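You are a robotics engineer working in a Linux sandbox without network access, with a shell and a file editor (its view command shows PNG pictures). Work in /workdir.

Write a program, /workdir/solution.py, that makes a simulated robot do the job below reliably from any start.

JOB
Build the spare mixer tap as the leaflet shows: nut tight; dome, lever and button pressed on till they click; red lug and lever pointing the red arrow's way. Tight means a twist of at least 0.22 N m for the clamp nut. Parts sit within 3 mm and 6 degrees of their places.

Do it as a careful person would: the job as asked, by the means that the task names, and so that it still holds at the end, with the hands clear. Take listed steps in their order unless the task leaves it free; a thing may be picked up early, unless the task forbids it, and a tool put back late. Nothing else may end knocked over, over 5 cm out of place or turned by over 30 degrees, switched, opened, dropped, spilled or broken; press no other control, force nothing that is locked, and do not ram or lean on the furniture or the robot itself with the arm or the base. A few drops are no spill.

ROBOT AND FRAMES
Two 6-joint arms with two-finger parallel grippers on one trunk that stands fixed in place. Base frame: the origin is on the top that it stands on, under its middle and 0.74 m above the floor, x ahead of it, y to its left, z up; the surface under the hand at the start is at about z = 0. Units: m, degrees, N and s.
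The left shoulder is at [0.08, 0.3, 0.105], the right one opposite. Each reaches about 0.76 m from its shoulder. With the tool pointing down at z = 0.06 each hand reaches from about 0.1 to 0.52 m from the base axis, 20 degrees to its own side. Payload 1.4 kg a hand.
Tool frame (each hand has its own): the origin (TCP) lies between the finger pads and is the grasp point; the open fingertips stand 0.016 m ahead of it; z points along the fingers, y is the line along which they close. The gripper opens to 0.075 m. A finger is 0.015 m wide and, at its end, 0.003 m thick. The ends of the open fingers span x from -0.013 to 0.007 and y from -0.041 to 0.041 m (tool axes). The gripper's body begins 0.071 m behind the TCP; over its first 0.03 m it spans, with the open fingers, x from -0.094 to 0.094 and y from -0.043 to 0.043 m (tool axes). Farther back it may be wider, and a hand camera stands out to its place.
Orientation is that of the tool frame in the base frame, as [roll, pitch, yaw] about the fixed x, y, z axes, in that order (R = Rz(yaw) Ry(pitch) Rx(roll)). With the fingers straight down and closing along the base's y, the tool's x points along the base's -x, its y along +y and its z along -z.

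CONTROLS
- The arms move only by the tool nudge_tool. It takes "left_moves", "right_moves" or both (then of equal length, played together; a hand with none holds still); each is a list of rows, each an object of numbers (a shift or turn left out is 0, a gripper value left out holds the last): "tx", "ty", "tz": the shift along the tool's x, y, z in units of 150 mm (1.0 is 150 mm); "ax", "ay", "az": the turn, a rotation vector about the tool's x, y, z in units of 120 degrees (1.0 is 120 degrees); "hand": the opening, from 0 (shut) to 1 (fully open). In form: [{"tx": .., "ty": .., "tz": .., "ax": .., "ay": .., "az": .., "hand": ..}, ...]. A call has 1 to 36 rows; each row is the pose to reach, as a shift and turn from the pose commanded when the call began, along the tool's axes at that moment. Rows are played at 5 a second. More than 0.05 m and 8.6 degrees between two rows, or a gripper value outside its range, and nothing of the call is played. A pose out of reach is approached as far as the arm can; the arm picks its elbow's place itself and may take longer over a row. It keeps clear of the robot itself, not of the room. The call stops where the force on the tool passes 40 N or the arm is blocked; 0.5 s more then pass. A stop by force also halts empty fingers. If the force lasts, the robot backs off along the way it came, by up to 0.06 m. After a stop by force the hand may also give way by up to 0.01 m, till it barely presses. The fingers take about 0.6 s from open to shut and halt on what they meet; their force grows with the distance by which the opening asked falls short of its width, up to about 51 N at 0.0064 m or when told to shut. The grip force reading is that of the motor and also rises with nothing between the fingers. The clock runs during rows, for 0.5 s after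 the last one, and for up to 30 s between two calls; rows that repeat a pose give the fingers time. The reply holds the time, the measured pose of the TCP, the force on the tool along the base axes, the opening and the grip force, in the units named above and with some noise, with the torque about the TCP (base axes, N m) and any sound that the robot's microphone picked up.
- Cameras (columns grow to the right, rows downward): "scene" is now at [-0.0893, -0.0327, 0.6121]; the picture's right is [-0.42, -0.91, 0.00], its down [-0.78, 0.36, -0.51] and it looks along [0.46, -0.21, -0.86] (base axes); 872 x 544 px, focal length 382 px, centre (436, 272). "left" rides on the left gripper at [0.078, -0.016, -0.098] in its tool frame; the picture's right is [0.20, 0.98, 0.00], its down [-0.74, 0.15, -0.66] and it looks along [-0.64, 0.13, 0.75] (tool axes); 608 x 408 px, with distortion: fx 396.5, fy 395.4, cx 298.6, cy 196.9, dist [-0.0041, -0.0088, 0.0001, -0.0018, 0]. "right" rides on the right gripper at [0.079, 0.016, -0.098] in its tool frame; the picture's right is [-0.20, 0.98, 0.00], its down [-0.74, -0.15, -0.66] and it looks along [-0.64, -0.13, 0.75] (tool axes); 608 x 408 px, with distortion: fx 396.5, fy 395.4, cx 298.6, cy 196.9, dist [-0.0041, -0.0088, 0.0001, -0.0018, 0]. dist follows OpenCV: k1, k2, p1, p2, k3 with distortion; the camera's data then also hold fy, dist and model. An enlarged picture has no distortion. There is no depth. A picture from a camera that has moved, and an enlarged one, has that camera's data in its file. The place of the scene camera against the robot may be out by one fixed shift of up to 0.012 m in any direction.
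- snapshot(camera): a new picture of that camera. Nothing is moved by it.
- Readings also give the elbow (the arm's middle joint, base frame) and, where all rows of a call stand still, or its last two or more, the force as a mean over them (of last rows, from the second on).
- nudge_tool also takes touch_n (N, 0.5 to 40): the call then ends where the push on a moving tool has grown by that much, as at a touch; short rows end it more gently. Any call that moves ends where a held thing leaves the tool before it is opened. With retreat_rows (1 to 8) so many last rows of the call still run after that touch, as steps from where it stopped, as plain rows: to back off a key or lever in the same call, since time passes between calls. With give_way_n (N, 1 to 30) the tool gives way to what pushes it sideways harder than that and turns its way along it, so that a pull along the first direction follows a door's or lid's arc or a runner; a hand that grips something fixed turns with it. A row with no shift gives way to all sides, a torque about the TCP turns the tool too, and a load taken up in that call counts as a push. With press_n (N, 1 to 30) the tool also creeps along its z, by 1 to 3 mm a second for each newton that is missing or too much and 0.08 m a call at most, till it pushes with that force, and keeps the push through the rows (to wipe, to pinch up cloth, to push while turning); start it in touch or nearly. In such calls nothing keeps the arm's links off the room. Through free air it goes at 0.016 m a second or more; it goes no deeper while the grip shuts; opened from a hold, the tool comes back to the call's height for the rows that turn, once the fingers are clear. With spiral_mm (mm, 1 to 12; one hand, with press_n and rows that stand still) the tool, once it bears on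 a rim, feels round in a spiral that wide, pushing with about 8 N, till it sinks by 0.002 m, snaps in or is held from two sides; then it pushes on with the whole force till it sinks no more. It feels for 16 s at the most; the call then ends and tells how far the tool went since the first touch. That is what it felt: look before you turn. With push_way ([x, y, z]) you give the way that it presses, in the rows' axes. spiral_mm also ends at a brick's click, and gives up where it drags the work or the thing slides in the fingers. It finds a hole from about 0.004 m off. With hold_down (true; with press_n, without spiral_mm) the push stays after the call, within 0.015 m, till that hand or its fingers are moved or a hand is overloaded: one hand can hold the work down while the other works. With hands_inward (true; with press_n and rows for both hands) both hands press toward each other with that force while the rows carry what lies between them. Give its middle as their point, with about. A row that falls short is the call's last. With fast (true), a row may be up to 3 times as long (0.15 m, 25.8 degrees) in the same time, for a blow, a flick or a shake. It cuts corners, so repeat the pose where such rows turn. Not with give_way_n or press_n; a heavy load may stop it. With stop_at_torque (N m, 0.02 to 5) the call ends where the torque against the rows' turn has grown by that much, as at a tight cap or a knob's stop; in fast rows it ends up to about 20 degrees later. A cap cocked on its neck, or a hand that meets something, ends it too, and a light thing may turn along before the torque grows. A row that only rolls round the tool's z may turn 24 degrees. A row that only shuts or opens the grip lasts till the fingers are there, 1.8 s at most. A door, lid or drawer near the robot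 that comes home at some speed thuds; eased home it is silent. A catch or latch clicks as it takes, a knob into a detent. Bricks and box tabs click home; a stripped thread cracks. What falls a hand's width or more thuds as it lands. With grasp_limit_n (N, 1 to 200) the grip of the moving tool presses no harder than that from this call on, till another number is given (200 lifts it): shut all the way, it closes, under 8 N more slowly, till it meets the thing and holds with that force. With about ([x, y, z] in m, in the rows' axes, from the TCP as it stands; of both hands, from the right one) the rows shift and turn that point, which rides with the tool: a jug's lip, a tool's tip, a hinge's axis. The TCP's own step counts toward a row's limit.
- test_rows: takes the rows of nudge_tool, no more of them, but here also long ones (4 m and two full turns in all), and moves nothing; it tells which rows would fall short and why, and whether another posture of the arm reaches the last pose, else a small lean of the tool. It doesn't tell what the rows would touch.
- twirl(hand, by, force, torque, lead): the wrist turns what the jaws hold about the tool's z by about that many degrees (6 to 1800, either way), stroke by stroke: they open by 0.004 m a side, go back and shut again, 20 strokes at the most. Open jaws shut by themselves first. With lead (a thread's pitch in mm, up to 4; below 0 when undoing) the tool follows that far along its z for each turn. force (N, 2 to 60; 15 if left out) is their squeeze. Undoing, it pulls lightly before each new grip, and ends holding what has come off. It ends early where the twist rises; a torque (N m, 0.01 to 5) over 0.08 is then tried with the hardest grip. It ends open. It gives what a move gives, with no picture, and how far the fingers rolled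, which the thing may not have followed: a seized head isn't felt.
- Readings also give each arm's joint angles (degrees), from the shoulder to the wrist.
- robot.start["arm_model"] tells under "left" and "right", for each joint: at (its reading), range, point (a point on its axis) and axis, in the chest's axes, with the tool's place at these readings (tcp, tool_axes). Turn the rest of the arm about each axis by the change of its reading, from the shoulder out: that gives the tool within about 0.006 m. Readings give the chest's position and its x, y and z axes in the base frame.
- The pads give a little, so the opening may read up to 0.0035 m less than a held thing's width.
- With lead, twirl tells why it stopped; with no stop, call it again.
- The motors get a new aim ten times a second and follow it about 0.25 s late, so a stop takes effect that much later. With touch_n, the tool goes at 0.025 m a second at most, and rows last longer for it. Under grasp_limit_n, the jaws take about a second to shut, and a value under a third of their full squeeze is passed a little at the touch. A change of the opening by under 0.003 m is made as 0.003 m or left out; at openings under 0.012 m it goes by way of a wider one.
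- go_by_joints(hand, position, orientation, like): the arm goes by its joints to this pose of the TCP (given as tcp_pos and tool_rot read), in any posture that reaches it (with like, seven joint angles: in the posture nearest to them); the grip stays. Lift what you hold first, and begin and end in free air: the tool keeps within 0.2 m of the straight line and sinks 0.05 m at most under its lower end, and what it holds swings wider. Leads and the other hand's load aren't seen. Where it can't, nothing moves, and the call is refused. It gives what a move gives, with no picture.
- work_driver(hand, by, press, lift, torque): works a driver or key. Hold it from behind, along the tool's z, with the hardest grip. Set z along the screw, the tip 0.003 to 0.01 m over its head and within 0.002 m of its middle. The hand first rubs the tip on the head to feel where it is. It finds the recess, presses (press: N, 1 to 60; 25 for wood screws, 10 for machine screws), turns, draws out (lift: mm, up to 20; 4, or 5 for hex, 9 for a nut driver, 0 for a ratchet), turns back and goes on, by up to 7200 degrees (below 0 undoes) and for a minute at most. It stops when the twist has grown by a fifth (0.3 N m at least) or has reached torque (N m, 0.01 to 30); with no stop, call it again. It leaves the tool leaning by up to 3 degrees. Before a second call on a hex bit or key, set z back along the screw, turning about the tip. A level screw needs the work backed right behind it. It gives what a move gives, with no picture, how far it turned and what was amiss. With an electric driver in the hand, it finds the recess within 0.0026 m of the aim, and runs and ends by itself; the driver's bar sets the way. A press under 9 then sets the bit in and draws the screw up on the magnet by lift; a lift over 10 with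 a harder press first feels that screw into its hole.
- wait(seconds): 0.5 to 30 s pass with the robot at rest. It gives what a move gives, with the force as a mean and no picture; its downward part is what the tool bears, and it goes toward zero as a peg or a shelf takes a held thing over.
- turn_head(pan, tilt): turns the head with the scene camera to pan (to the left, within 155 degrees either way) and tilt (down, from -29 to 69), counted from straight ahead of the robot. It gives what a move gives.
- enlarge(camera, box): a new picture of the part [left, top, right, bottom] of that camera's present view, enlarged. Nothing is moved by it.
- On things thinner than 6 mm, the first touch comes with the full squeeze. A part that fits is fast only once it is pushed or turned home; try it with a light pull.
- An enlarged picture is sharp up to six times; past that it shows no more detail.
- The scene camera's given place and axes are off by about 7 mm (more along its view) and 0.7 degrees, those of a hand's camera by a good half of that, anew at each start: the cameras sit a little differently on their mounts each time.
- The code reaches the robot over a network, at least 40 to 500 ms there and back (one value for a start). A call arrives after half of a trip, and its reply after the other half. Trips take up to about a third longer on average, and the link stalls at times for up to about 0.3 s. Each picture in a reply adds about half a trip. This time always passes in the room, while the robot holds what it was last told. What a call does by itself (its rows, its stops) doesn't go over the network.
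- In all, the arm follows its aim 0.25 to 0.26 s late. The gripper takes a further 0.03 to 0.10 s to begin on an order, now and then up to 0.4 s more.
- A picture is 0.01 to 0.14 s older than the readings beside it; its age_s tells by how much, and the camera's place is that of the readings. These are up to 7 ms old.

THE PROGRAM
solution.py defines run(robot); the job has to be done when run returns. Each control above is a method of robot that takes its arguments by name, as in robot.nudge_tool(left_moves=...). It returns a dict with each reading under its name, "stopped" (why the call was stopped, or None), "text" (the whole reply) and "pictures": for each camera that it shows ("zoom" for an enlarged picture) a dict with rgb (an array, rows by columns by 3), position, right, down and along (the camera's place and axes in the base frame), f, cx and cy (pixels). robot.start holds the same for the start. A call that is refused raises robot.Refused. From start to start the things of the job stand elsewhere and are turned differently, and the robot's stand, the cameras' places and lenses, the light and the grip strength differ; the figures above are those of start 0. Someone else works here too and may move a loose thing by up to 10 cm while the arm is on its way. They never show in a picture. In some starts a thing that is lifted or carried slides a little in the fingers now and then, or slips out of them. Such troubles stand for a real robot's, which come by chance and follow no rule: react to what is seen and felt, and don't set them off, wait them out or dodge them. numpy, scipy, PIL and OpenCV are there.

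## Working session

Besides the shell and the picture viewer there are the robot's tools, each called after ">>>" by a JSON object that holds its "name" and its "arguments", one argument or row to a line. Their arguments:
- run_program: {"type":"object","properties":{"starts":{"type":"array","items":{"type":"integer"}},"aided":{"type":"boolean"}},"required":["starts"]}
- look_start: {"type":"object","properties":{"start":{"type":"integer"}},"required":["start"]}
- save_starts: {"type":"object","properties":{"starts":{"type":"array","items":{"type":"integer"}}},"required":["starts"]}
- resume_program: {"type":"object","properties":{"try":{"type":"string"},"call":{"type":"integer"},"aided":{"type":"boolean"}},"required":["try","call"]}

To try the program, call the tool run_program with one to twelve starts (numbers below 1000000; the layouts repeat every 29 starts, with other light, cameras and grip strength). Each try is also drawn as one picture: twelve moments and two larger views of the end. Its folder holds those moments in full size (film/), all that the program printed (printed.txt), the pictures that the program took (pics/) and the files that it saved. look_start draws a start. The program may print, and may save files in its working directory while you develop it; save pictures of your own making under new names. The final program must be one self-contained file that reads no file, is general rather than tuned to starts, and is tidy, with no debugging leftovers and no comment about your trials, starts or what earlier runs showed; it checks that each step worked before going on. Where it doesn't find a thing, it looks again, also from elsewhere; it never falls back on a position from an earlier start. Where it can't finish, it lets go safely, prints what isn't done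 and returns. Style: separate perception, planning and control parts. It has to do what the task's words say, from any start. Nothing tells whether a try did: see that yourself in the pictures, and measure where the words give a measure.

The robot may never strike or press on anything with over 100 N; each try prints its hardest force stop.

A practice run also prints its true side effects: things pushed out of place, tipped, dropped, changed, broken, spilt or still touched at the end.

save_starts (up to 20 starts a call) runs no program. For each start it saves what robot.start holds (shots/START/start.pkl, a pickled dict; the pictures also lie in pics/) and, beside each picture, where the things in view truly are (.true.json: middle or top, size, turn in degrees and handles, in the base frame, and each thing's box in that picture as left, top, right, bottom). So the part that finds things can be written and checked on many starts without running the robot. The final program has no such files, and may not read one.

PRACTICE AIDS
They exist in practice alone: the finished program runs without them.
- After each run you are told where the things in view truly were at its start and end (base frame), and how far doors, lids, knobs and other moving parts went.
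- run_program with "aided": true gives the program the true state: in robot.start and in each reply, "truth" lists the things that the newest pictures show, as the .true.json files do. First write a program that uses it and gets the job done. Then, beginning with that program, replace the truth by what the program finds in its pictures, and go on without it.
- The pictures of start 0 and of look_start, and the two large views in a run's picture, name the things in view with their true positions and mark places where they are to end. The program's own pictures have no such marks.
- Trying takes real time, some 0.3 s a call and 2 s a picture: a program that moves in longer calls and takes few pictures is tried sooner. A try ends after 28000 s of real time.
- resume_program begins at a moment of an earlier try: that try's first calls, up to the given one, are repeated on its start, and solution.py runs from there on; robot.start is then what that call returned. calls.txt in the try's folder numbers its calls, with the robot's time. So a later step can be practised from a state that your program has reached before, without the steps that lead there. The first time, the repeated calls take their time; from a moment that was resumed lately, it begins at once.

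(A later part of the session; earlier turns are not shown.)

```bash
cd /workdir; cat src/g_control.py
```

```text
# ======================================================================================
# CONTROL: the robot's calls, and moving one hand along joint paths
# ======================================================================================

ROW_KEYS = ("tx", "ty", "tz", "ax", "ay", "az")
ROW_UNITS = np.array([0.15] * 3 + [120 * DEG] * 3)
ROW_SHIFT, ROW_TURN, ROWS_PER_CALL = 0.04, 7.2 * DEG, 24
FRICTION_LAG = np.array([0.15, 0.24, 0.22, 0.22, 0.22, 0.22]) * DEG


class Trouble(Exception):
    """A step did not work out."""


class Stopped(Trouble):
    """The robot ended a move early."""


class Missing(Trouble):
    """A thing is not where it was."""


class Awkward(Trouble):
    """A part lies badly in the fingers."""


class Rig:
    """The robot, with its newest readings and the number of clicks heard."""

    def __init__(self, robot):
        self.robot, self.readings, self.clicks, self.hands = robot, dict(robot.start), 0, []
        self.lenses = {name: View(picture) for name, picture in robot.start["pictures"].items()}

    def call(self, name, **arguments):
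        try:
            reply = getattr(self.robot, name)(**arguments)
        except self.robot.Refused as refusal:
            raise Trouble(f"{name} was refused: {refusal}")
        self.readings.update(reply)
        heard = reply["text"].partition("heard:")[2].partition("\n")[0]
        self.clicks += "snap" in heard or "click" in heard
        return reply

    def picture(self, camera, around=None):
        """A new view, enlarged round some points in the camera's frame if they are given."""
        if around is None:
            return View(self.call("snapshot", camera=camera)["pictures"][camera])
        lens = self.lenses[camera]
        size = np.array([lens.width, lens.height], float)
        uv = np.clip(lens.pixels(around.reshape(-1, 3)), 0, size)
        half = size / 2 * np.clip((np.ptp(uv, axis=0) / size).max(), 1 / 6, 1)
        middle = np.clip((uv.min(0) + uv.max(0)) / 2, half, size - half)
        box_ = [int(round(v)) for v in (*(middle - half), *(middle + half))]
        return View(self.call("enlarge", camera=camera, box=box_)["pictures"]["zoom"])


class Head:
    """The scene camera; error is how it truly sits against its told pose."""

    def __init__(self, rig):
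        self.rig, self.error, self.angles = rig, np.eye(4), None
        self.told = rig.lenses["scene"].told

    def camera(self):
        return self.told @ self.error

    def turn(self, pan, tilt):
        """Turns to these degrees, and gives the whole view."""
        if self.angles != (pan, tilt):
            self.rig.call("turn_head", pan=pan, tilt=tilt)
            self.angles = pan, tilt
        return self.picture()

    def picture(self, around=None):
        """A new view, enlarged round some points in the base frame."""
        view = self.rig.picture("scene", None if around is None else apply(inv(self.camera()), around))
        self.told = view.told
        view.T = self.camera()
        return view


class Hand:
    """Moves one arm. Joints are as the robot reads them; poses are true ones, by the arm's model.
    load is the thing in the fingers, held its pose in the tool's frame and width the opening when it was taken."""

    def __init__(self, rig, side):
        self.rig, self.side = rig, side
        self.arm = ArmModel(side, inv(self.read_pose()) @ rig.lenses[side].told)
        self.load = self.held = self.width = None
        self.resume()
        rig.hands.append(self)

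    def resume(self):
        """Takes the measured pose as the commanded one, as the robot does after a stop."""
        self.aim, self.goal, self.trim, self.push = self.read_pose(), self.q(), np.zeros(6), np.zeros(6)
        self.doubt = 2 * self.scatter()

    def scatter(self):
        """Covariance of the pose at which friction lets the tool come to rest."""
        J = jacobian(self.goal, np.zeros(3)) * FRICTION_LAG[:, None]
        return J.T @ J + np.diag([0.4 * MM] * 3 + [0.001] * 3) ** 2

    def check_aim(self):
        """The commanded pose is known only as a sum of rows; each miss in free air corrects it a little."""
        base, scatter = ARM_BASES[self.side], self.scatter()
        gain = self.doubt @ np.linalg.inv(self.doubt + scatter)
        miss = untwist(forward(self.q())[0] @ inv(forward(self.goal)[0]))
        self.aim = base @ twist(gain @ miss) @ inv(base) @ self.aim
        self.doubt += 0.04 * scatter - gain @ self.doubt

    def reading(self, name):
        return np.array(self.rig.readings[f"{self.side}_{name}"], float)

    def read_pose(self):
        return pose(self.reading("tcp_pos"),
                    Rotation.from_euler("xyz", self.reading("tool_rot"), degrees=True).as_matrix())

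    def q(self):
        return inverse(inv(ARM_BASES[self.side]) @ self.read_pose(), stretch=True)

    def tool(self):
        return self.arm.tool(self.q())

    def camera(self):
        return self.tool() @ self.arm.mount

    def part(self):
        return self.tool() @ self.held

    def opening(self):
        return float(self.reading("opening"))

    def picture(self, around=None):
        """A new view from the hand's camera, enlarged round some points in the base frame."""
        view = self.rig.picture(self.side, None if around is None else apply(inv(self.camera()), around))
        view.T = self.camera()
        return view

    def nudge(self, poses, opening=None, **options):
        """One call through commanded poses."""
        rows = [dict(zip(ROW_KEYS, map(float, untwist(inv(self.aim) @ T) / ROW_UNITS))) for T in poses]
        if opening is not None:
            for row in rows:
                row["hand"] = float(np.clip(opening / FULL_OPENING, 0, 1))
        reply = self.rig.call("nudge_tool", **{f"{self.side}_moves": rows}, **options)
        self.aim, why = poses[-1], reply["stopped"] or ("out of reach" in reply["text"] and "out of reach")
        if why:
            for hand in self.rig.hands:
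                hand.resume()
        if self.load is not None and self.opening() < self.width - min(0.004, self.width / 2):
            thing, self.load = self.load, None
            raise Missing(f"the {thing.shape.name} slipped out of the fingers")
        if why:
            raise Stopped(f"the {self.side} arm was stopped: {why}")

    def command(self, q, push):
        """Joints to ask for so that the soft arm stands at q, bears its load and exerts the push
        (force and torque at the tool's origin, along the base's axes)."""
        if self.load is not None:
            lift = self.load.shape.weight * UP
            lever = self.arm.tool(q)[:3, :3] @ apply(self.held, self.load.shape.balance)
            push = push + np.r_[lift, np.cross(lever, lift)]
        return q + self.trim + strain(q + self.arm.zeros, push)

    def follow(self, path, push=0.0, pace=1.0, hold=0, opening=None, rows=None, **options):
        """Glides through a dense path of joints while the push changes evenly to the one given."""
        if np.isnan(path).any():
            raise Trouble("a pose is out of reach")
        pushes = np.linspace(self.push, push + np.zeros(6), len(path) + 1)[1:]
        commands = []
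        for q, step, wrench in zip(path, np.diff(path, axis=0, prepend=self.goal[None]), pushes):
            self.trim += (FRICTION_LAG * np.sign(step) - self.trim) * (1 - np.exp(-np.abs(step) / (0.5 * DEG)))
            commands.append(self.command(q, wrench))
        commands = np.array(commands)
        T = np.concatenate([[inv(ARM_BASES[self.side]) @ self.aim], forward(commands)[0]])
        commands = np.vstack([inverse(T[0], stretch=True), commands])
        turn = Rotation.from_matrix(T[1:, :3, :3] @ T[:-1, :3, :3].transpose(0, 2, 1)).magnitude()
        effort = np.maximum(np.linalg.norm(np.diff(T[:, :3, 3], axis=0), axis=1) / ROW_SHIFT, turn / ROW_TURN) / pace
        effort = np.r_[0, np.cumsum(effort + 1e-9)]
        count = math.ceil(effort[-1] + 1.6) if effort[-1] > 0.4 else 1
        speeds = np.minimum(1, np.minimum(0.5 * (np.arange(count) + 1), 0.3 * (count - np.arange(count))))
        speeds = speeds if rows is None else np.ones(rows)
        marks = np.r_[np.cumsum(speeds) / speeds.sum(), np.ones(hold)] * effort[-1]
        poses = ARM_BASES[self.side] @ forward(np.array([np.interp(marks, effort, c) for c in commands.T]).T)[0]
        self.goal, self.push = path[-1], pushes[-1]
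        for chunk in np.array_split(poses, math.ceil(len(poses) / ROWS_PER_CALL)):
            self.nudge(chunk, opening, **options)

    def through(self, corners, **options):
        self.follow(np.vstack([np.linspace(a, b, 25) for a, b in zip(corners, corners[1:])]), hold=1, **options)
        self.check_aim()

    def line(self, *targets, **options):
        """Moves the tool along straight lines through true poses."""
        stops = [self.arm.tool(self.goal), *targets]
        poses = [moved(A, share * offset(A, B)) for A, B in zip(stops, targets) for share in np.linspace(0, 1, 12)]
        self.follow(self.arm.joints(np.array(poses)), **options)

    def miss(self, point=np.zeros(3)):
        """How far a point of the tool, and the tool's axes, are from where they should be."""
        return offset(self.tool() @ pose(point), self.arm.tool(self.goal) @ pose(point))

    def settle(self, within, upright, point=FINGERTIP, tries=3):
        """Closes in on the goal in free air till a point of the tool is within a distance of it, level and upright."""
        for _ in range(tries):
            miss = self.miss(point)
            if max(norm(miss[:2]), 0.04 * norm(miss[3:])) < within and abs(miss[2]) < upright:
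                break
            miss[2] *= abs(miss[2]) > upright / 2
            wanted = moved(self.tool() @ pose(point), miss) @ pose(-point)
            self.trim = np.clip(self.trim + np.nan_to_num(self.arm.joints(wanted) - self.q()), -1.5 * DEG, 1.5 * DEG)
            self.follow(self.goal[None], self.push, hold=1)

    def pressing(self, force, point, torque=(0, 0, 0)):
        """The push with which the hand exerts a force at a point, and a torque."""
        return np.r_[force, np.cross(point - self.arm.tool(self.goal)[:3, 3], force) + torque]

    def fingers(self, opening, squeeze=None):
        """Opens or shuts the grip where it is."""
        options = {} if squeeze is None else {"grasp_limit_n": squeeze}
        self.nudge([self.aim], opening, **options)
        return self.opening()
```

```bash
cd /workdir; cat src/h_skills.py
```

```text
# ======================================================================================
# CONTROL: the skills from which the job is put together
# ======================================================================================

CORNERS = np.vstack([np.eye(3), -np.eye(3)])
PITCH = 1.5 * MM
TIGHT = 0.34


class Worker:
    """The head and the two hands in their room."""

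    def __init__(self, robot):
        self.rig, self.room = Rig(robot), Room()
        self.head = Head(self.rig)
        self.hands = {side: Hand(self.rig, side) for side in ARM_BASES}
        self.room.arms = {side: hand.arm for side, hand in self.hands.items()}

    def space(self, hand, without=()):
        other = self.hands[other_side(hand.side)]
        return self.room.space(hand.side, [*without, hand.load, other.load], other.q())

    def travel(self, hand, goal, opening=None, margin=0.022):
        """Takes a hand and what it holds to these joints by a free way."""
        if np.isnan(goal).any():
            raise Trouble("a pose is out of reach")
        load = hand.load and (hand.load.shape, hand.held)
        corners = self.space(hand).path(hand.goal, goal, max(opening or 0, hand.opening()), load, margin)
        if corners is None:
            raise Trouble("there is no free way")
        hand.through(corners, pace=0.8 if load else 1.0, opening=opening)

    def park(self, but=None):
        for hand in self.hands.values():
            if hand is not but and np.abs(hand.goal - PARKED[hand.side]).max() > 3 * DEG:
                self.travel(hand, PARKED[hand.side])

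    def unfold(self):
        """Draws both hands up and back from where they begin, before anything is known of the room."""
        for hand in self.hands.values():
            hand.through([hand.goal, FOLDED, PARKED[hand.side]])

    def blockers(self, hand, view, without=()):
        """The fingers and the things that may hide something in this view."""
        back = inv(view.T)
        near = [thing for thing in self.room.things if thing not in without and thing is not hand.load
                and norm(thing.middle() - view.T[:3, 3]) < 0.25 + thing.shape.radius]
        return [(fingers_at(hand.opening()), inv(hand.arm.mount))] + [(t.shape.mesh, back @ t.T) for t in near]

    def calibrate(self, hand):
        """Finds the camera's mount from the fingers, and the arm's true geometry from views of the board."""
        arm, board, views = hand.arm, self.room.board, []
        self.travel(hand, FOLDED)
        for opening in (FULL_OPENING, 0.02):
            hand.fingers(opening)
            views.append((hand.picture(), hand.opening()))
        arm.seen_mount = find_mount(arm.seen_mount, views)
        arm.adopt(arm.x)
        for attempt in range(10):
            if len(arm.sightings) >= 5:
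                return
            goal = next_board_view(self.space(hand), board, hand.goal, attempt)
            self.travel(hand, goal, FULL_OPENING, margin=0.022 if len(arm.sightings) > 1 else 0.05)
            view = hand.picture()
            seen, fit = sight_board(view, board, self.blockers(hand, view, [board]), len(arm.sightings) < 2)
            if fit.support > 0.4 and fit.count > 80:
                arm.learn(hand.q(), seen @ POST_MARK, board.T @ POST_MARK, SIGHTING_WEIGHTS)
        if len(arm.sightings) < 3:
            raise Trouble(f"the {hand.side} camera did not find the board")

    # ---------------------------------------------------------------- taking and setting down

    def look_at(self, hand, thing, reach=0.012):
        """Looks closely at a thing and puts its pose right."""
        view, shape = hand.picture(surroundings(thing.T, thing.shape, reach)), thing.shape
        tilt = 0.05 if shape is SPOUT or tilt_of(thing.T) > 2 * DEG else 0.006
        turns_ = {CARTRIDGE: (-0.5, 0, 0.5), LEVER: (-0.12, 0, 0.12)}.get(shape, (0,))
        yaw = {CARTRIDGE: 0.4, LEVER: 0.12, SPOUT: 0.05, GASKET: 0.04, PLATE: 0.04}.get(shape, 1e-4)
        T, fit = locate(view, shape.mesh, thing.T, [reach / 2, reach / 2, 0.002, tilt, tilt, yaw],
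                        self.blockers(hand, view, [thing]), reach, turns_)
        if fit.support < 0.4:
            raise Missing(f"the {shape.name} is not where it was")
        return T

    def close_on(self, hand, at, width, squeeze):
        """Moves the open fingers in from behind to the tool pose at, and shuts them on something that wide."""
        hand.line(at @ shift(z=-0.7 * BACK_OFF), raised(at, 0.003), pace=0.6, hold=1)
        hand.settle(0.9 * MM, 3 * MM, tries=2)
        on_mat = apply(at, HAND_BALLS[:, :3])[:, 2].min() < 0.003
        hand.line(at, hold=1, push=hand.pressing(-1.5 * on_mat * UP, apply(at, FINGERTIP)))
        if not on_mat:
            hand.settle(1.2 * MM, 1.2 * MM, tries=2)
        before = hand.tool()
        if not -0.0045 < hand.fingers(0.0, squeeze) - width < 0.003:
            self.back_off(hand, width)
            raise Trouble("the fingers did not close on the part")
        return before

    def back_off(self, hand, width):
        """Takes the strain off the arm, opens the fingers and draws them back."""
        hand.line(hand.tool())
        hand.fingers(opened(width))
        hand.line(hand.tool() @ shift(z=-BACK_OFF), pace=0.6)

    def take(self, hand, thing, step, grasp):
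        """Picks a thing up with one of the step's grasps."""
        grip, width = step.grasps.T[grasp], step.grasps.width[grasp]
        self.travel(hand, hand.arm.joints(thing.T @ grip @ shift(z=-BACK_OFF)), opened(width))
        thing.T = self.look_at(hand, thing)
        at, lift = thing.T @ grip, self.room.lift(thing)
        hand.held = inv(self.close_on(hand, at, width, step.squeeze)) @ thing.T
        hand.held[1, 3] = inv(grip)[1, 3]
        hand.load, hand.width = thing, hand.opening()
        hand.line(raised(at, lift), pace=0.4, hold=1)

    def let_go(self, hand):
        thing, hand.load = hand.load, None
        thing.T = hand.part()
        self.back_off(hand, hand.opening())

    def set_down(self, hand, spot):
        """Puts the held thing on the mat at this pose."""
        shape = hand.load.shape
        self.travel(hand, hand.arm.joints(raised(spot, 0.025) @ inv(hand.held)))
        view = hand.picture(surroundings(hand.part(), shape, 0.012))
        held, fit = locate_held(view, shape, hand.held, hand.arm.mount, hand.opening(), 0.006)
        if fit.support > 0.45 and hand.arm.margin(hand.arm.joints(spot @ inv(held))) > 0:
            hand.held = held
        self.lower(hand, spot)
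        self.bear_down(hand, spot, 3.0)
        self.let_go(hand)

    def withdraw(self, hand):
        """Gets a hand out of close quarters after a mishap, with what it still holds."""
        hand.line(hand.tool(), pace=0.5)
        if hand.load is not None:
            hand.load.T = hand.part()
            rise = self.room.lift(hand.load) if self.room.on_tap(hand.load.T) else 0.05 - hand.load.T[2, 3]
            goals = [raised(hand.tool(), rise * share) for share in (1, 0.7, 0.4) if rise > 0]
        elif self.space(hand).gaps(hand.q(), opened(hand.opening())).min() < 0.012:
            hand.fingers(opened(hand.opening()))
            goals = [hand.tool() @ shift(z=-BACK_OFF * share) for share in (1, 0.7, 0.4)]
        else:
            goals = []
        for goal in goals:
            if hand.arm.margin(hand.arm.joints(goal)) > -1 * DEG:
                return hand.line(goal, pace=0.3)

    # ---------------------------------------------------------------- fitting

    def look_at_fit(self, hand, height, reach):
        """Measures the held part and the tap in one view; returns the board's pose as it shows from here."""
        tool, shape = hand.tool(), hand.load.shape
        corners = CORNERS * (0.05 if shape in (GASKET, PLATE) else 0.03 + reach)
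        around = np.vstack([apply(tool @ hand.held, (0, 0, min(shape.top, 0.04) / 2)) + corners,
                            apply(self.room.board.T, (0, 0, height - 0.02)) + corners])
        view = (self.head if shape is SPOUT else hand).picture(around)
        board, held = locate_fit(view, self.room.board.T, self.room.tap_mesh(), height, shape, tool, hand.held,
                                 hand.opening(), reach)
        if held is not None:
            hand.held = held
        return board if held is not None else None

    def hover(self, hand, step):
        """Brings the held part exactly over its place; returns the part's pose at home."""
        board, yaw, found = self.room.board.T, None, 0
        for look in range(7):
            costs = fitting_costs(self.space(hand), step, self.room.board.T, inv(hand.held)[None],
                                  np.array([hand.opening()]), 1 * DEG)[0]
            if not np.isfinite(costs.min()):
                raise Awkward(f"the {step.shape.name} cannot be fitted as it is held")
            if yaw is None or costs[yaw] > costs.min() + 4:
                yaw, found = costs.argmin(), 0
                above = shift(z=step.entry + HOVER) @ turn_z(step.yaws[yaw])
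                q = hand.arm.joints(np.array([raised(board, more) @ above @ inv(hand.held) for more in (0.012, 0.006, 0)]))
                self.travel(hand, q[np.argmax(hand.arm.margin(q) >= min(2 * DEG, hand.arm.margin(q).max()))])
            seen = self.look_at_fit(hand, step.entry, (0.003 if found else 0.005) * (1 + look // 3))
            if seen is None:
                seen = self.look_at_fit(hand, step.entry, 0.012)
            if seen is None:
                raise Missing(f"the {step.shape.name} and the tap do not show together")
            board, found = seen, found + 1
            miss = offset(hand.part(), board @ above)
            if found > 1 and norm(miss[:2]) < (0.6 + 0.2 * found) * MM and norm(miss[3:]) < (0.6 + 0.2 * found) * DEG:
                return board @ shift(z=step.home) @ turn_z(step.yaws[yaw])
            if hand.arm.margin(hand.arm.joints(board @ above @ inv(hand.held))) > 0:
                hand.line(board @ above @ inv(hand.held), pace=0.5, hold=1)
                hand.settle(0.6 * MM, 3 * MM, point=hand.held[:3, 3], tries=2)
        raise Trouble(f"the {step.shape.name} could not be lined up")

    @staticmethod
    def lower(hand, T):
        """Lowers the held part toward the pose T; tells by how much it stays above it."""
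        hand.line(T @ inv(hand.held), pace=0.25, hold=1)
        return hand.part()[2, 3] - T[2, 3]

    @staticmethod
    def bear_down(hand, T, force):
        """Pushes the held part straight down from where it sticks above the pose T; tells by how much it stays
        above T."""
        at = raised(T, max(0.0, hand.part()[2, 3] - T[2, 3]))
        hand.line(at @ inv(hand.held), pace=0.25, hold=1, push=hand.pressing(-force * UP, at[:3, 3]))
        return hand.part()[2, 3] - T[2, 3]

    @staticmethod
    def feel_round(hand, T, swing):
        """Moves the part, as it is pushed down, in a spiral round the pose T till it sinks; tells if it did."""
        at = raised(T, hand.part()[2, 3] - T[2, 3])
        for turn in range(5):
            poses = [moved(at, [a * math.cos(a) * 0.2 * MM, a * math.sin(a) * 0.2 * MM, 0, 0, 0,
                                swing * min(1, a / 9) * math.sin(a * 0.75)])
                     for a in np.linspace(turn, turn + 1, 25) * 2 * math.pi]
            hand.follow(hand.arm.joints(np.array(poses) @ inv(hand.held)), hand.push, rows=8 + 3 * turn)
            if hand.part()[2, 3] < at[2, 3] - 0.002:
                return True
        return False

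    def slide_on(self, hand, step, home):
        """Leads the held part over each narrow place down to its home, and gives that as it was felt; where the
        part jams it is lifted off again."""
        swing = step.keyed * (2.5 if step.shape.radius > 0.1 else 6) * DEG
        for height in (*step.stages, step.home):
            rise = height - step.home
            allowed = 0.004 if step.crown or rise else 0.0025
            lag, forces = self.lower(hand, raised(home, rise)), [2.5, 5.5]
            while lag > allowed and forces:
                before, lag = lag, self.bear_down(hand, raised(home, rise), forces[0])
                if lag > max(allowed, before - 0.0015):
                    if self.feel_round(hand, home, swing):
                        home = pose(np.r_[hand.part()[:2, 3], home[2, 3]], home[:3, :3])
                    else:
                        forces.pop(0)
                    lag = hand.part()[2, 3] - home[2, 3] - rise
            if lag > allowed:
                self.lower(hand, raised(home, step.entry + HOVER - step.home))
                raise Trouble(f"the {step.shape.name} did not slide on")
        self.bear_down(hand, home, 2.5)
        return home

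    def press(self, hand, point, clicks):
        """Presses down at a point, harder and harder, till it clicks or the fingers slide; tells if it clicked."""
        at = hand.tool()
        for force in PRESS_FORCES:
            push = hand.pressing(-force * UP, point)
            if self.rig.clicks > clicks or hand.tool()[2, 3] < at[2, 3] - 0.011 \
                    or joint_margin(hand.command(hand.goal, push)) < -1.5 * DEG:
                break
            hand.follow(hand.goal[None], push, pace=0.35, hold=1)
        hand.line(hand.tool(), pace=0.5)
        return self.rig.clicks > clicks

    def press_on_top(self, thing, step):
        """Presses a part that sits on the tap with the fingertips; tells if it clicked."""
        self.park()
        (cost, at), hand = min(((plan_press(self.space(hand, [thing]), thing.T, step), hand)
                                for hand in self.hands.values()), key=lambda plan: plan[0][0])
        if not np.isfinite(cost):
            raise Trouble(f"the {step.shape.name} cannot be reached from above")
        self.travel(hand, hand.arm.joints(raised(at, 0.025)), 0.03)
        at = self.look_at(hand, thing, 0.004) @ inv(thing.T) @ at
        hand.line(raised(at, 0.005), pace=0.4, hold=1, opening=step.crown[1] * MM)
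        hand.settle(0.6 * MM, 2 * MM)
        hand.line(at, pace=0.15, hold=1, push=hand.pressing(-3 * UP, apply(at, FINGERTIP)))
        clicked = self.press(hand, apply(at, FINGERTIP), self.rig.clicks)
        hand.line(raised(at, 0.025), pace=0.5)
        return clicked

    # ---------------------------------------------------------------- turning

    def tighten(self, nut, step):
        """Runs the nut down stroke by stroke and draws it tight."""
        (grasp, span), hand = max(((plan_stroke(self.space(hand, [nut]), nut.T, step.grasps), hand)
                                   for hand in self.hands.values()), key=lambda plan: plan[0][1])
        if span < 30 * DEG:
            raise Trouble("the nut cannot be turned")
        grip, width = step.grasps.T[grasp], step.grasps.width[grasp]
        self.park(but=hand)
        self.travel(hand, hand.arm.joints(nut.T @ grip @ shift(z=-BACK_OFF)), opened(width))
        T = self.look_at(hand, nut, 0.004)
        T = pose(T[:3, 3], nut.T[:3, :3])
        self.close_on(hand, T @ grip, width, step.squeeze)
        angles = np.linspace(0, span - 6 * DEG, 30)
        for _ in range(math.ceil(1700 * DEG / angles[-1])):
            sink = np.minimum(angles * PITCH / (2 * math.pi), max(0.0, T[2, 3] - step.home + 0.005))
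            arc = hand.arm.joints(np.array([raised(T, -dz) @ turn_z(-a) @ grip for a, dz in zip(angles, sink)]))
            try:
                hand.follow(arc, hand.pressing(-3 * UP, T[:3, 3]), stop_at_torque=0.2)
            except Stopped:
                if self.draw_tight(hand, T[:3, 3]):
                    self.back_off(hand, width)
                    return
            T = raised(T, -sink[np.abs(arc - hand.q()).sum(1).argmin()])
            hand.fingers(width + 0.012)
            back = hand.arm.joints(np.array([T @ turn_z(-a) @ grip for a in angles]))
            hand.follow(back[np.abs(back - hand.q()).sum(1).argmin()::-1], hold=1)
            hand.fingers(0.0, step.squeeze)
        self.back_off(hand, width)
        raise Trouble("the nut did not get tight")

    @staticmethod
    def draw_tight(hand, axis):
        """With the hardest grip turns slowly on about an upright axis; tells whether the twist got high enough."""
        hand.fingers(0.0, 60)
        start, best = hand.tool(), 0.0
        for angle in np.arange(3, 40, 2) * DEG:
            ahead = pose(axis) @ turn_z(-angle) @ pose(-axis) @ start
            if hand.arm.margin(hand.arm.joints(ahead)) < 0 or best > TIGHT or (angle > 12 * DEG and best < 0.12):
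                break
            hand.line(ahead, pace=0.2, hold=2)
            best = max(best, min(hand.reading("moment")[2], -(hand.miss()[5] + 0.7 * DEG) * JOINT_STIFFNESS[5]))
        return best > TIGHT

    def swivel(self, spout, step, yaw):
        """Leads the spout round by its pipe toward a yaw, as far as one grasp can take it."""
        grasps = step.grasps
        plans = [(*plan_swivel(self.space(hand, [spout]), arc, grasps.T, grasps.width, grasps.cost / 3), hand, arc)
                 for arc in list(swivel_arcs(self.room, spout, yaw))[:1] for hand in self.hands.values()]
        merit, grasp, count, hand, arc = max(plans, key=lambda plan: plan[0], default=(-np.inf,) + (None,) * 4)
        if not np.isfinite(merit):
            raise Trouble("the spout cannot be swivelled")
        grip, width = grasps.T[grasp], grasps.width[grasp]
        self.park(but=hand)
        self.travel(hand, hand.arm.joints(arc[0] @ grip @ shift(z=-BACK_OFF)), opened(width))
        self.close_on(hand, arc[0] @ grip, width, 15)
        hand.line(*(arc[1:count] @ grip), pace=0.5, hold=1)
        hand.settle(1.0 * MM, 5 * MM, tries=2)
        spout.T = arc[count - 1]
        self.back_off(hand, width)
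```

```bash
cd /workdir; cat src/i_survey.py src/j_job.py; cat dev/exp7.py
```

```text
# ======================================================================================
# PERCEPTION: keeping the room up to date with the scene camera
# ======================================================================================

AHEAD = (-10, 57)


class Surveyor:
    """Finds the things on the mat and measures those on the tap, while the arms are parked."""

    def __init__(self, worker):
        self.worker, self.room, self.head = worker, worker.room, worker.head

    def face_board(self):
        if self.head.angles != AHEAD:
            self.head.turn(*AHEAD)

    def blockers(self, view, without=()):
        back = inv(view.T)
        return [(thing.shape.mesh, back @ thing.T) for thing in self.room.things if thing not in without]

    def inspect(self, thing, step):
        """Measures a part on the tap and puts its pose right; tells whether it is there at all."""
        board, shape = self.room.board.T, step.shape
        self.face_board()
        yaw = yaw_of(inv(board) @ thing.T)
        yaw = step.yaws[np.abs(wrap(step.yaws - yaw)).argmin()] if step.keyed else yaw
        rises = np.arange(-0.004 * (shape is NUT), min(step.entry - step.home, 0.03) + 0.002, 0.004)
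        homes = [shift(z=step.home + rise) @ turn_z(yaw) for rise in rises]
        if shape is SPOUT:
            homes += [homes[0] @ turn_z(aside * DEG) for aside in (-12, -9, -6, -3, 3, 6, 9, 12)]
        view = self.head.picture(np.vstack([apply(board @ T, shape.skin) + 0.012 * way
                                            for T in homes for way in CORNERS]))
        swing = {SPOUT: 0.15, CARTRIDGE: 0.06, LEVER: 0.06, GASKET: 0.02, PLATE: 0.02}.get(shape, 1e-4)
        T, fit = locate_on_tap(view, board, self.room.tap_mesh([thing]), shape, homes, swing, [])
        if fit.support > 0.4:
            thing.T = board @ T
        return fit.support > 0.4


# ======================================================================================
# THE JOB: the leaflet's steps in their order, each checked and tried again where it failed
# ======================================================================================

ATTEMPTS = 8


class Job:
    def __init__(self, robot):
        self.worker = Worker(robot)
        self.room, self.hands, self.surveyor = self.worker.room, self.worker.hands, Surveyor(self.worker)
        self.steps, self.done = leaflet_steps(), 0
        self.spout_step = next(step for step in self.steps if step.shape is SPOUT)

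    def persist(self, action, *arguments):
        """Tries an action till it works, clearing up after each mishap."""
        for _ in range(ATTEMPTS // 2 - 1):
            try:
                return action(*arguments)
            except Trouble as trouble:
                self.clear_up(trouble)
        return action(*arguments)

    def holder(self):
        return next((hand for hand in self.hands.values() if hand.load is not None), None)

    def clear_up(self, trouble, keep=False):
        """Frees the hands, sets down what they hold unless it is to be kept, and looks round again."""
        print(f"{trouble}; trying again")
        for _ in range(3):
            try:
                for hand in self.hands.values():
                    if np.abs(hand.goal - PARKED[hand.side]).max() > 3 * DEG:
                        self.worker.withdraw(hand)
                if self.holder() and not keep:
                    self.put_down(self.holder())
                self.worker.park()
                return self.surveyor.survey(self.steps[self.done:])
            except Trouble as more:
                print(f"{more} while clearing up")

    def put_down(self, hand):
        step = next(step for step in self.steps if step.shape is hand.load.shape)
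        self.worker.set_down(hand, plan_put_down(self.room, self.worker.space(hand), hand.load, step,
                                                 inv(hand.held), hand.opening()))

    def prepare(self):
        self.worker.unfold()
        self.persist(self.surveyor.survey, self.steps)
        for hand in self.hands.values():
            self.persist(self.worker.calibrate, hand)
            self.persist(self.worker.park)

    def fetch(self, step, fines):
        """Gets a part of this step into a hand, and by way of the mat if need be, so that it can go home."""
        for _ in range(4):
            under_spout = apply(self.room.board.T, (0.13, 0, 0))
            plans = [(plan_carry(self.room, thing, step, fines), thing) for thing in self.room.all(step.shape)]
            if not plans:
                raise Missing(f"the {step.shape.name} was not found")
            carry, thing = min(plans, key=lambda plan: plan[0].cost - 99 * self.room.on_tap(plan[1].T)
                               - 5 * (norm(plan[1].T[:3, 3] - under_spout) < 0.13))
            if not np.isfinite(carry.cost):
                raise Trouble(f"the {step.shape.name} cannot be taken where it lies")
            hand, grips = self.hands[carry.side], step.grasps.T
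            alike = np.einsum("nij,ij->n", grips[:, :3, :3], grips[carry.grasp, :3, :3]) > 2.85
            self.worker.park(but=hand)
            try:
                self.worker.take(hand, thing, step, carry.grasp)
            except Trouble as trouble:
                fines[carry.side] += alike * (1.0 if isinstance(trouble, Missing) else 4.0)
                raise
            if carry.spot is None:
                return hand
            self.worker.set_down(hand, carry.spot)
            self.worker.park()
            self.surveyor.survey(self.steps[self.done:])
        raise Trouble(f"no grasp brings the {step.shape.name} home")

    def seated(self, thing, step):
        """Whether the part shows on the tap at its height, level and turned the right way."""
        self.worker.park()
        if not self.surveyor.inspect(thing, step):
            return False
        T = inv(self.room.board.T) @ thing.T
        turned = np.abs(wrap(step.yaws - yaw_of(T))).min() if step.keyed else 0.0
        return T[2, 3] < step.home + (0.0045 if step.crown else 0.0025) and tilt_of(T) < 5 * DEG and turned < 5 * DEG

    def mount(self, step):
        """Brings one part home on the tap; returns it."""
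        fines, misses = {side: np.zeros(len(step.grasps.T)) for side in self.hands}, 0
        for _ in range(ATTEMPTS):
            thing = None
            try:
                if not self.holder():
                    self.make_way()
                hand = self.holder() or self.fetch(step, fines)
                thing, clicks = hand.load, self.worker.rig.clicks
                thing.T = self.worker.hover(hand, step)
                home = self.worker.slide_on(hand, step, thing.T)
                if step.crown:
                    self.worker.press(hand, home[:3, 3], clicks)
                self.worker.let_go(hand)
                if self.seated(thing, step):
                    return thing
                raise Trouble(f"the {step.shape.name} does not sit right")
            except Trouble as trouble:
                misses += 1
                self.clear_up(trouble, keep=misses % 2 == 1 and not isinstance(trouble, Awkward))
                if thing and not self.holder() and self.room.on_tap(thing.T) and self.seated(thing, step):
                    return thing
        raise Trouble(f"the {step.shape.name} could not be fitted")

    def make_way(self):
        """Swivels the spout aside where it hinders the next step."""
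        later = self.steps[self.done:]
        for spout in self.room.all(SPOUT, fitted=True):
            now = yaw_of(inv(self.room.board.T) @ spout.T)
            if later[0] is self.steps[self.steps.index(self.spout_step) + 1] or hindrance(self.room, spout, now, later[:1]) > 5:
                self.point_spout(best_spout_yaw(self.room, spout, later))

    def point_spout(self, yaw):
        """Swivels the spout till it shows pointing along that yaw from the arrow."""
        spout = self.room.all(SPOUT, fitted=True)[0]
        for _ in range(6):
            self.worker.park()
            if not self.surveyor.inspect(spout, self.spout_step):
                raise Missing("the spout does not show on the tap")
            if abs(wrap(yaw_of(inv(self.room.board.T) @ spout.T) - yaw)) < (12 if yaw else 3) * DEG:
                return
            self.worker.swivel(spout, self.spout_step, yaw)
        raise Trouble("the spout does not point the right way")

    def screw_down(self, nut, step):
        self.worker.tighten(nut, step)
        self.worker.park()
        if self.surveyor.inspect(nut, step) and nut.T[2, 3] > step.home - 0.002:
            raise Trouble("the nut has not gone down")

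    def click_home(self, thing, step):
        if not self.worker.press_on_top(thing, step):
            raise Trouble(f"the {step.shape.name} did not click")

    def build(self):
        for step in self.steps[self.done:]:
            clicks = self.worker.rig.clicks
            thing = self.mount(step)
            thing.fitted = True
            if step.shape is NUT:
                self.persist(self.screw_down, thing, step)
            if step.crown and self.worker.rig.clicks == clicks:
                self.persist(self.click_home, thing, step)
            self.done += 1
        self.persist(self.point_spout, 0.0)

    def give_up(self, trouble):
        """Lets go safely and tells what is left to do."""
        self.clear_up(trouble)
        left = [step.shape.name for step in self.steps[self.done:]] or ["the spout's direction"]
        print(f"Not done: {', '.join(left)}.")


def run(robot):
    job = Job(robot)
    try:
        job.prepare()
        job.build()
        print("The tap is built.")
    except Trouble as trouble:
        job.give_up(trouble)

def mosaic(head,n):
    W,H=872,544
    for j in range(n):
        for i in range(n):
            head.rig.robot.enlarge(camera='scene',box=[round(i*W/n),round(j*H/n),round((i+1)*W/n),round((j+1)*H/n)]);CALLS[0]+=1
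def stub_survey(self,steps):
    w,room=self.worker,self.room;found=[];first=room.board is None
    for angles,n in (((-60,55),3),((50,55),3),(AHEAD,5)):
        self.head.turn(*angles)
        for t in truths(w.rig.readings):
            if t['name'] in TRUE_SHAPES and abs(t['centre'][1])<.8 and not any(o['centre']==t['centre'] for o in found):found.append(t)
        if first and COLLECT: mosaic(self.head,n)
    new=[thing_of(t) for t in found]
    if first:
        room.things=new;room.board=room.all(BOARD)[0];room.board.fitted=True
        room.mat=np.array([(1,0,-.68),(0,1,-.65),(0,-1,-.7),(-1,0,-.1)])
        for rough in (True,False):
            v=self.head.picture(apply(room.board.T,BOARD.skin));seen,fit=sight_board(v,room.board,[],rough)
            self.head.error=inv(v.told)@room.board.T@inv(seen)
        return
    b=[t for t in new if t.shape is BOARD][0]
    if norm(b.T[:3,3]-room.board.T[:3,3])>.003:print('BOARD MOVED; trying again',b.T[:3,3]);room.move_board(b.T)
    loose=[t for t in room.things if not t.fitted and all(t is not h.load for h in w.hands.values())]
    for t in new:
        if t.shape is BOARD or norm(t.middle()[:2]-room.board.T[:2,3])<.012 or t.T[2,3]>.05:continue
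        c=[o for o in loose if o.shape is t.shape]
        if c:
            o=min(c,key=lambda o:norm(o.T[:3,3]-t.T[:3,3]));loose.remove(o)
            if norm(o.T[:3,3]-t.T[:3,3])>.008:print('   moved',o.shape.name,o.T[:3,3]*1e3,t.T[:3,3]*1e3,[(x['tilt'],x['foot_top_z']) for x in found if TRUE_SHAPES[x['name']] is t.shape])
            o.T=t.T
Surveyor.survey=stub_survey
COLLECT=True
def run(robot): dev_main(robot,whole)
```

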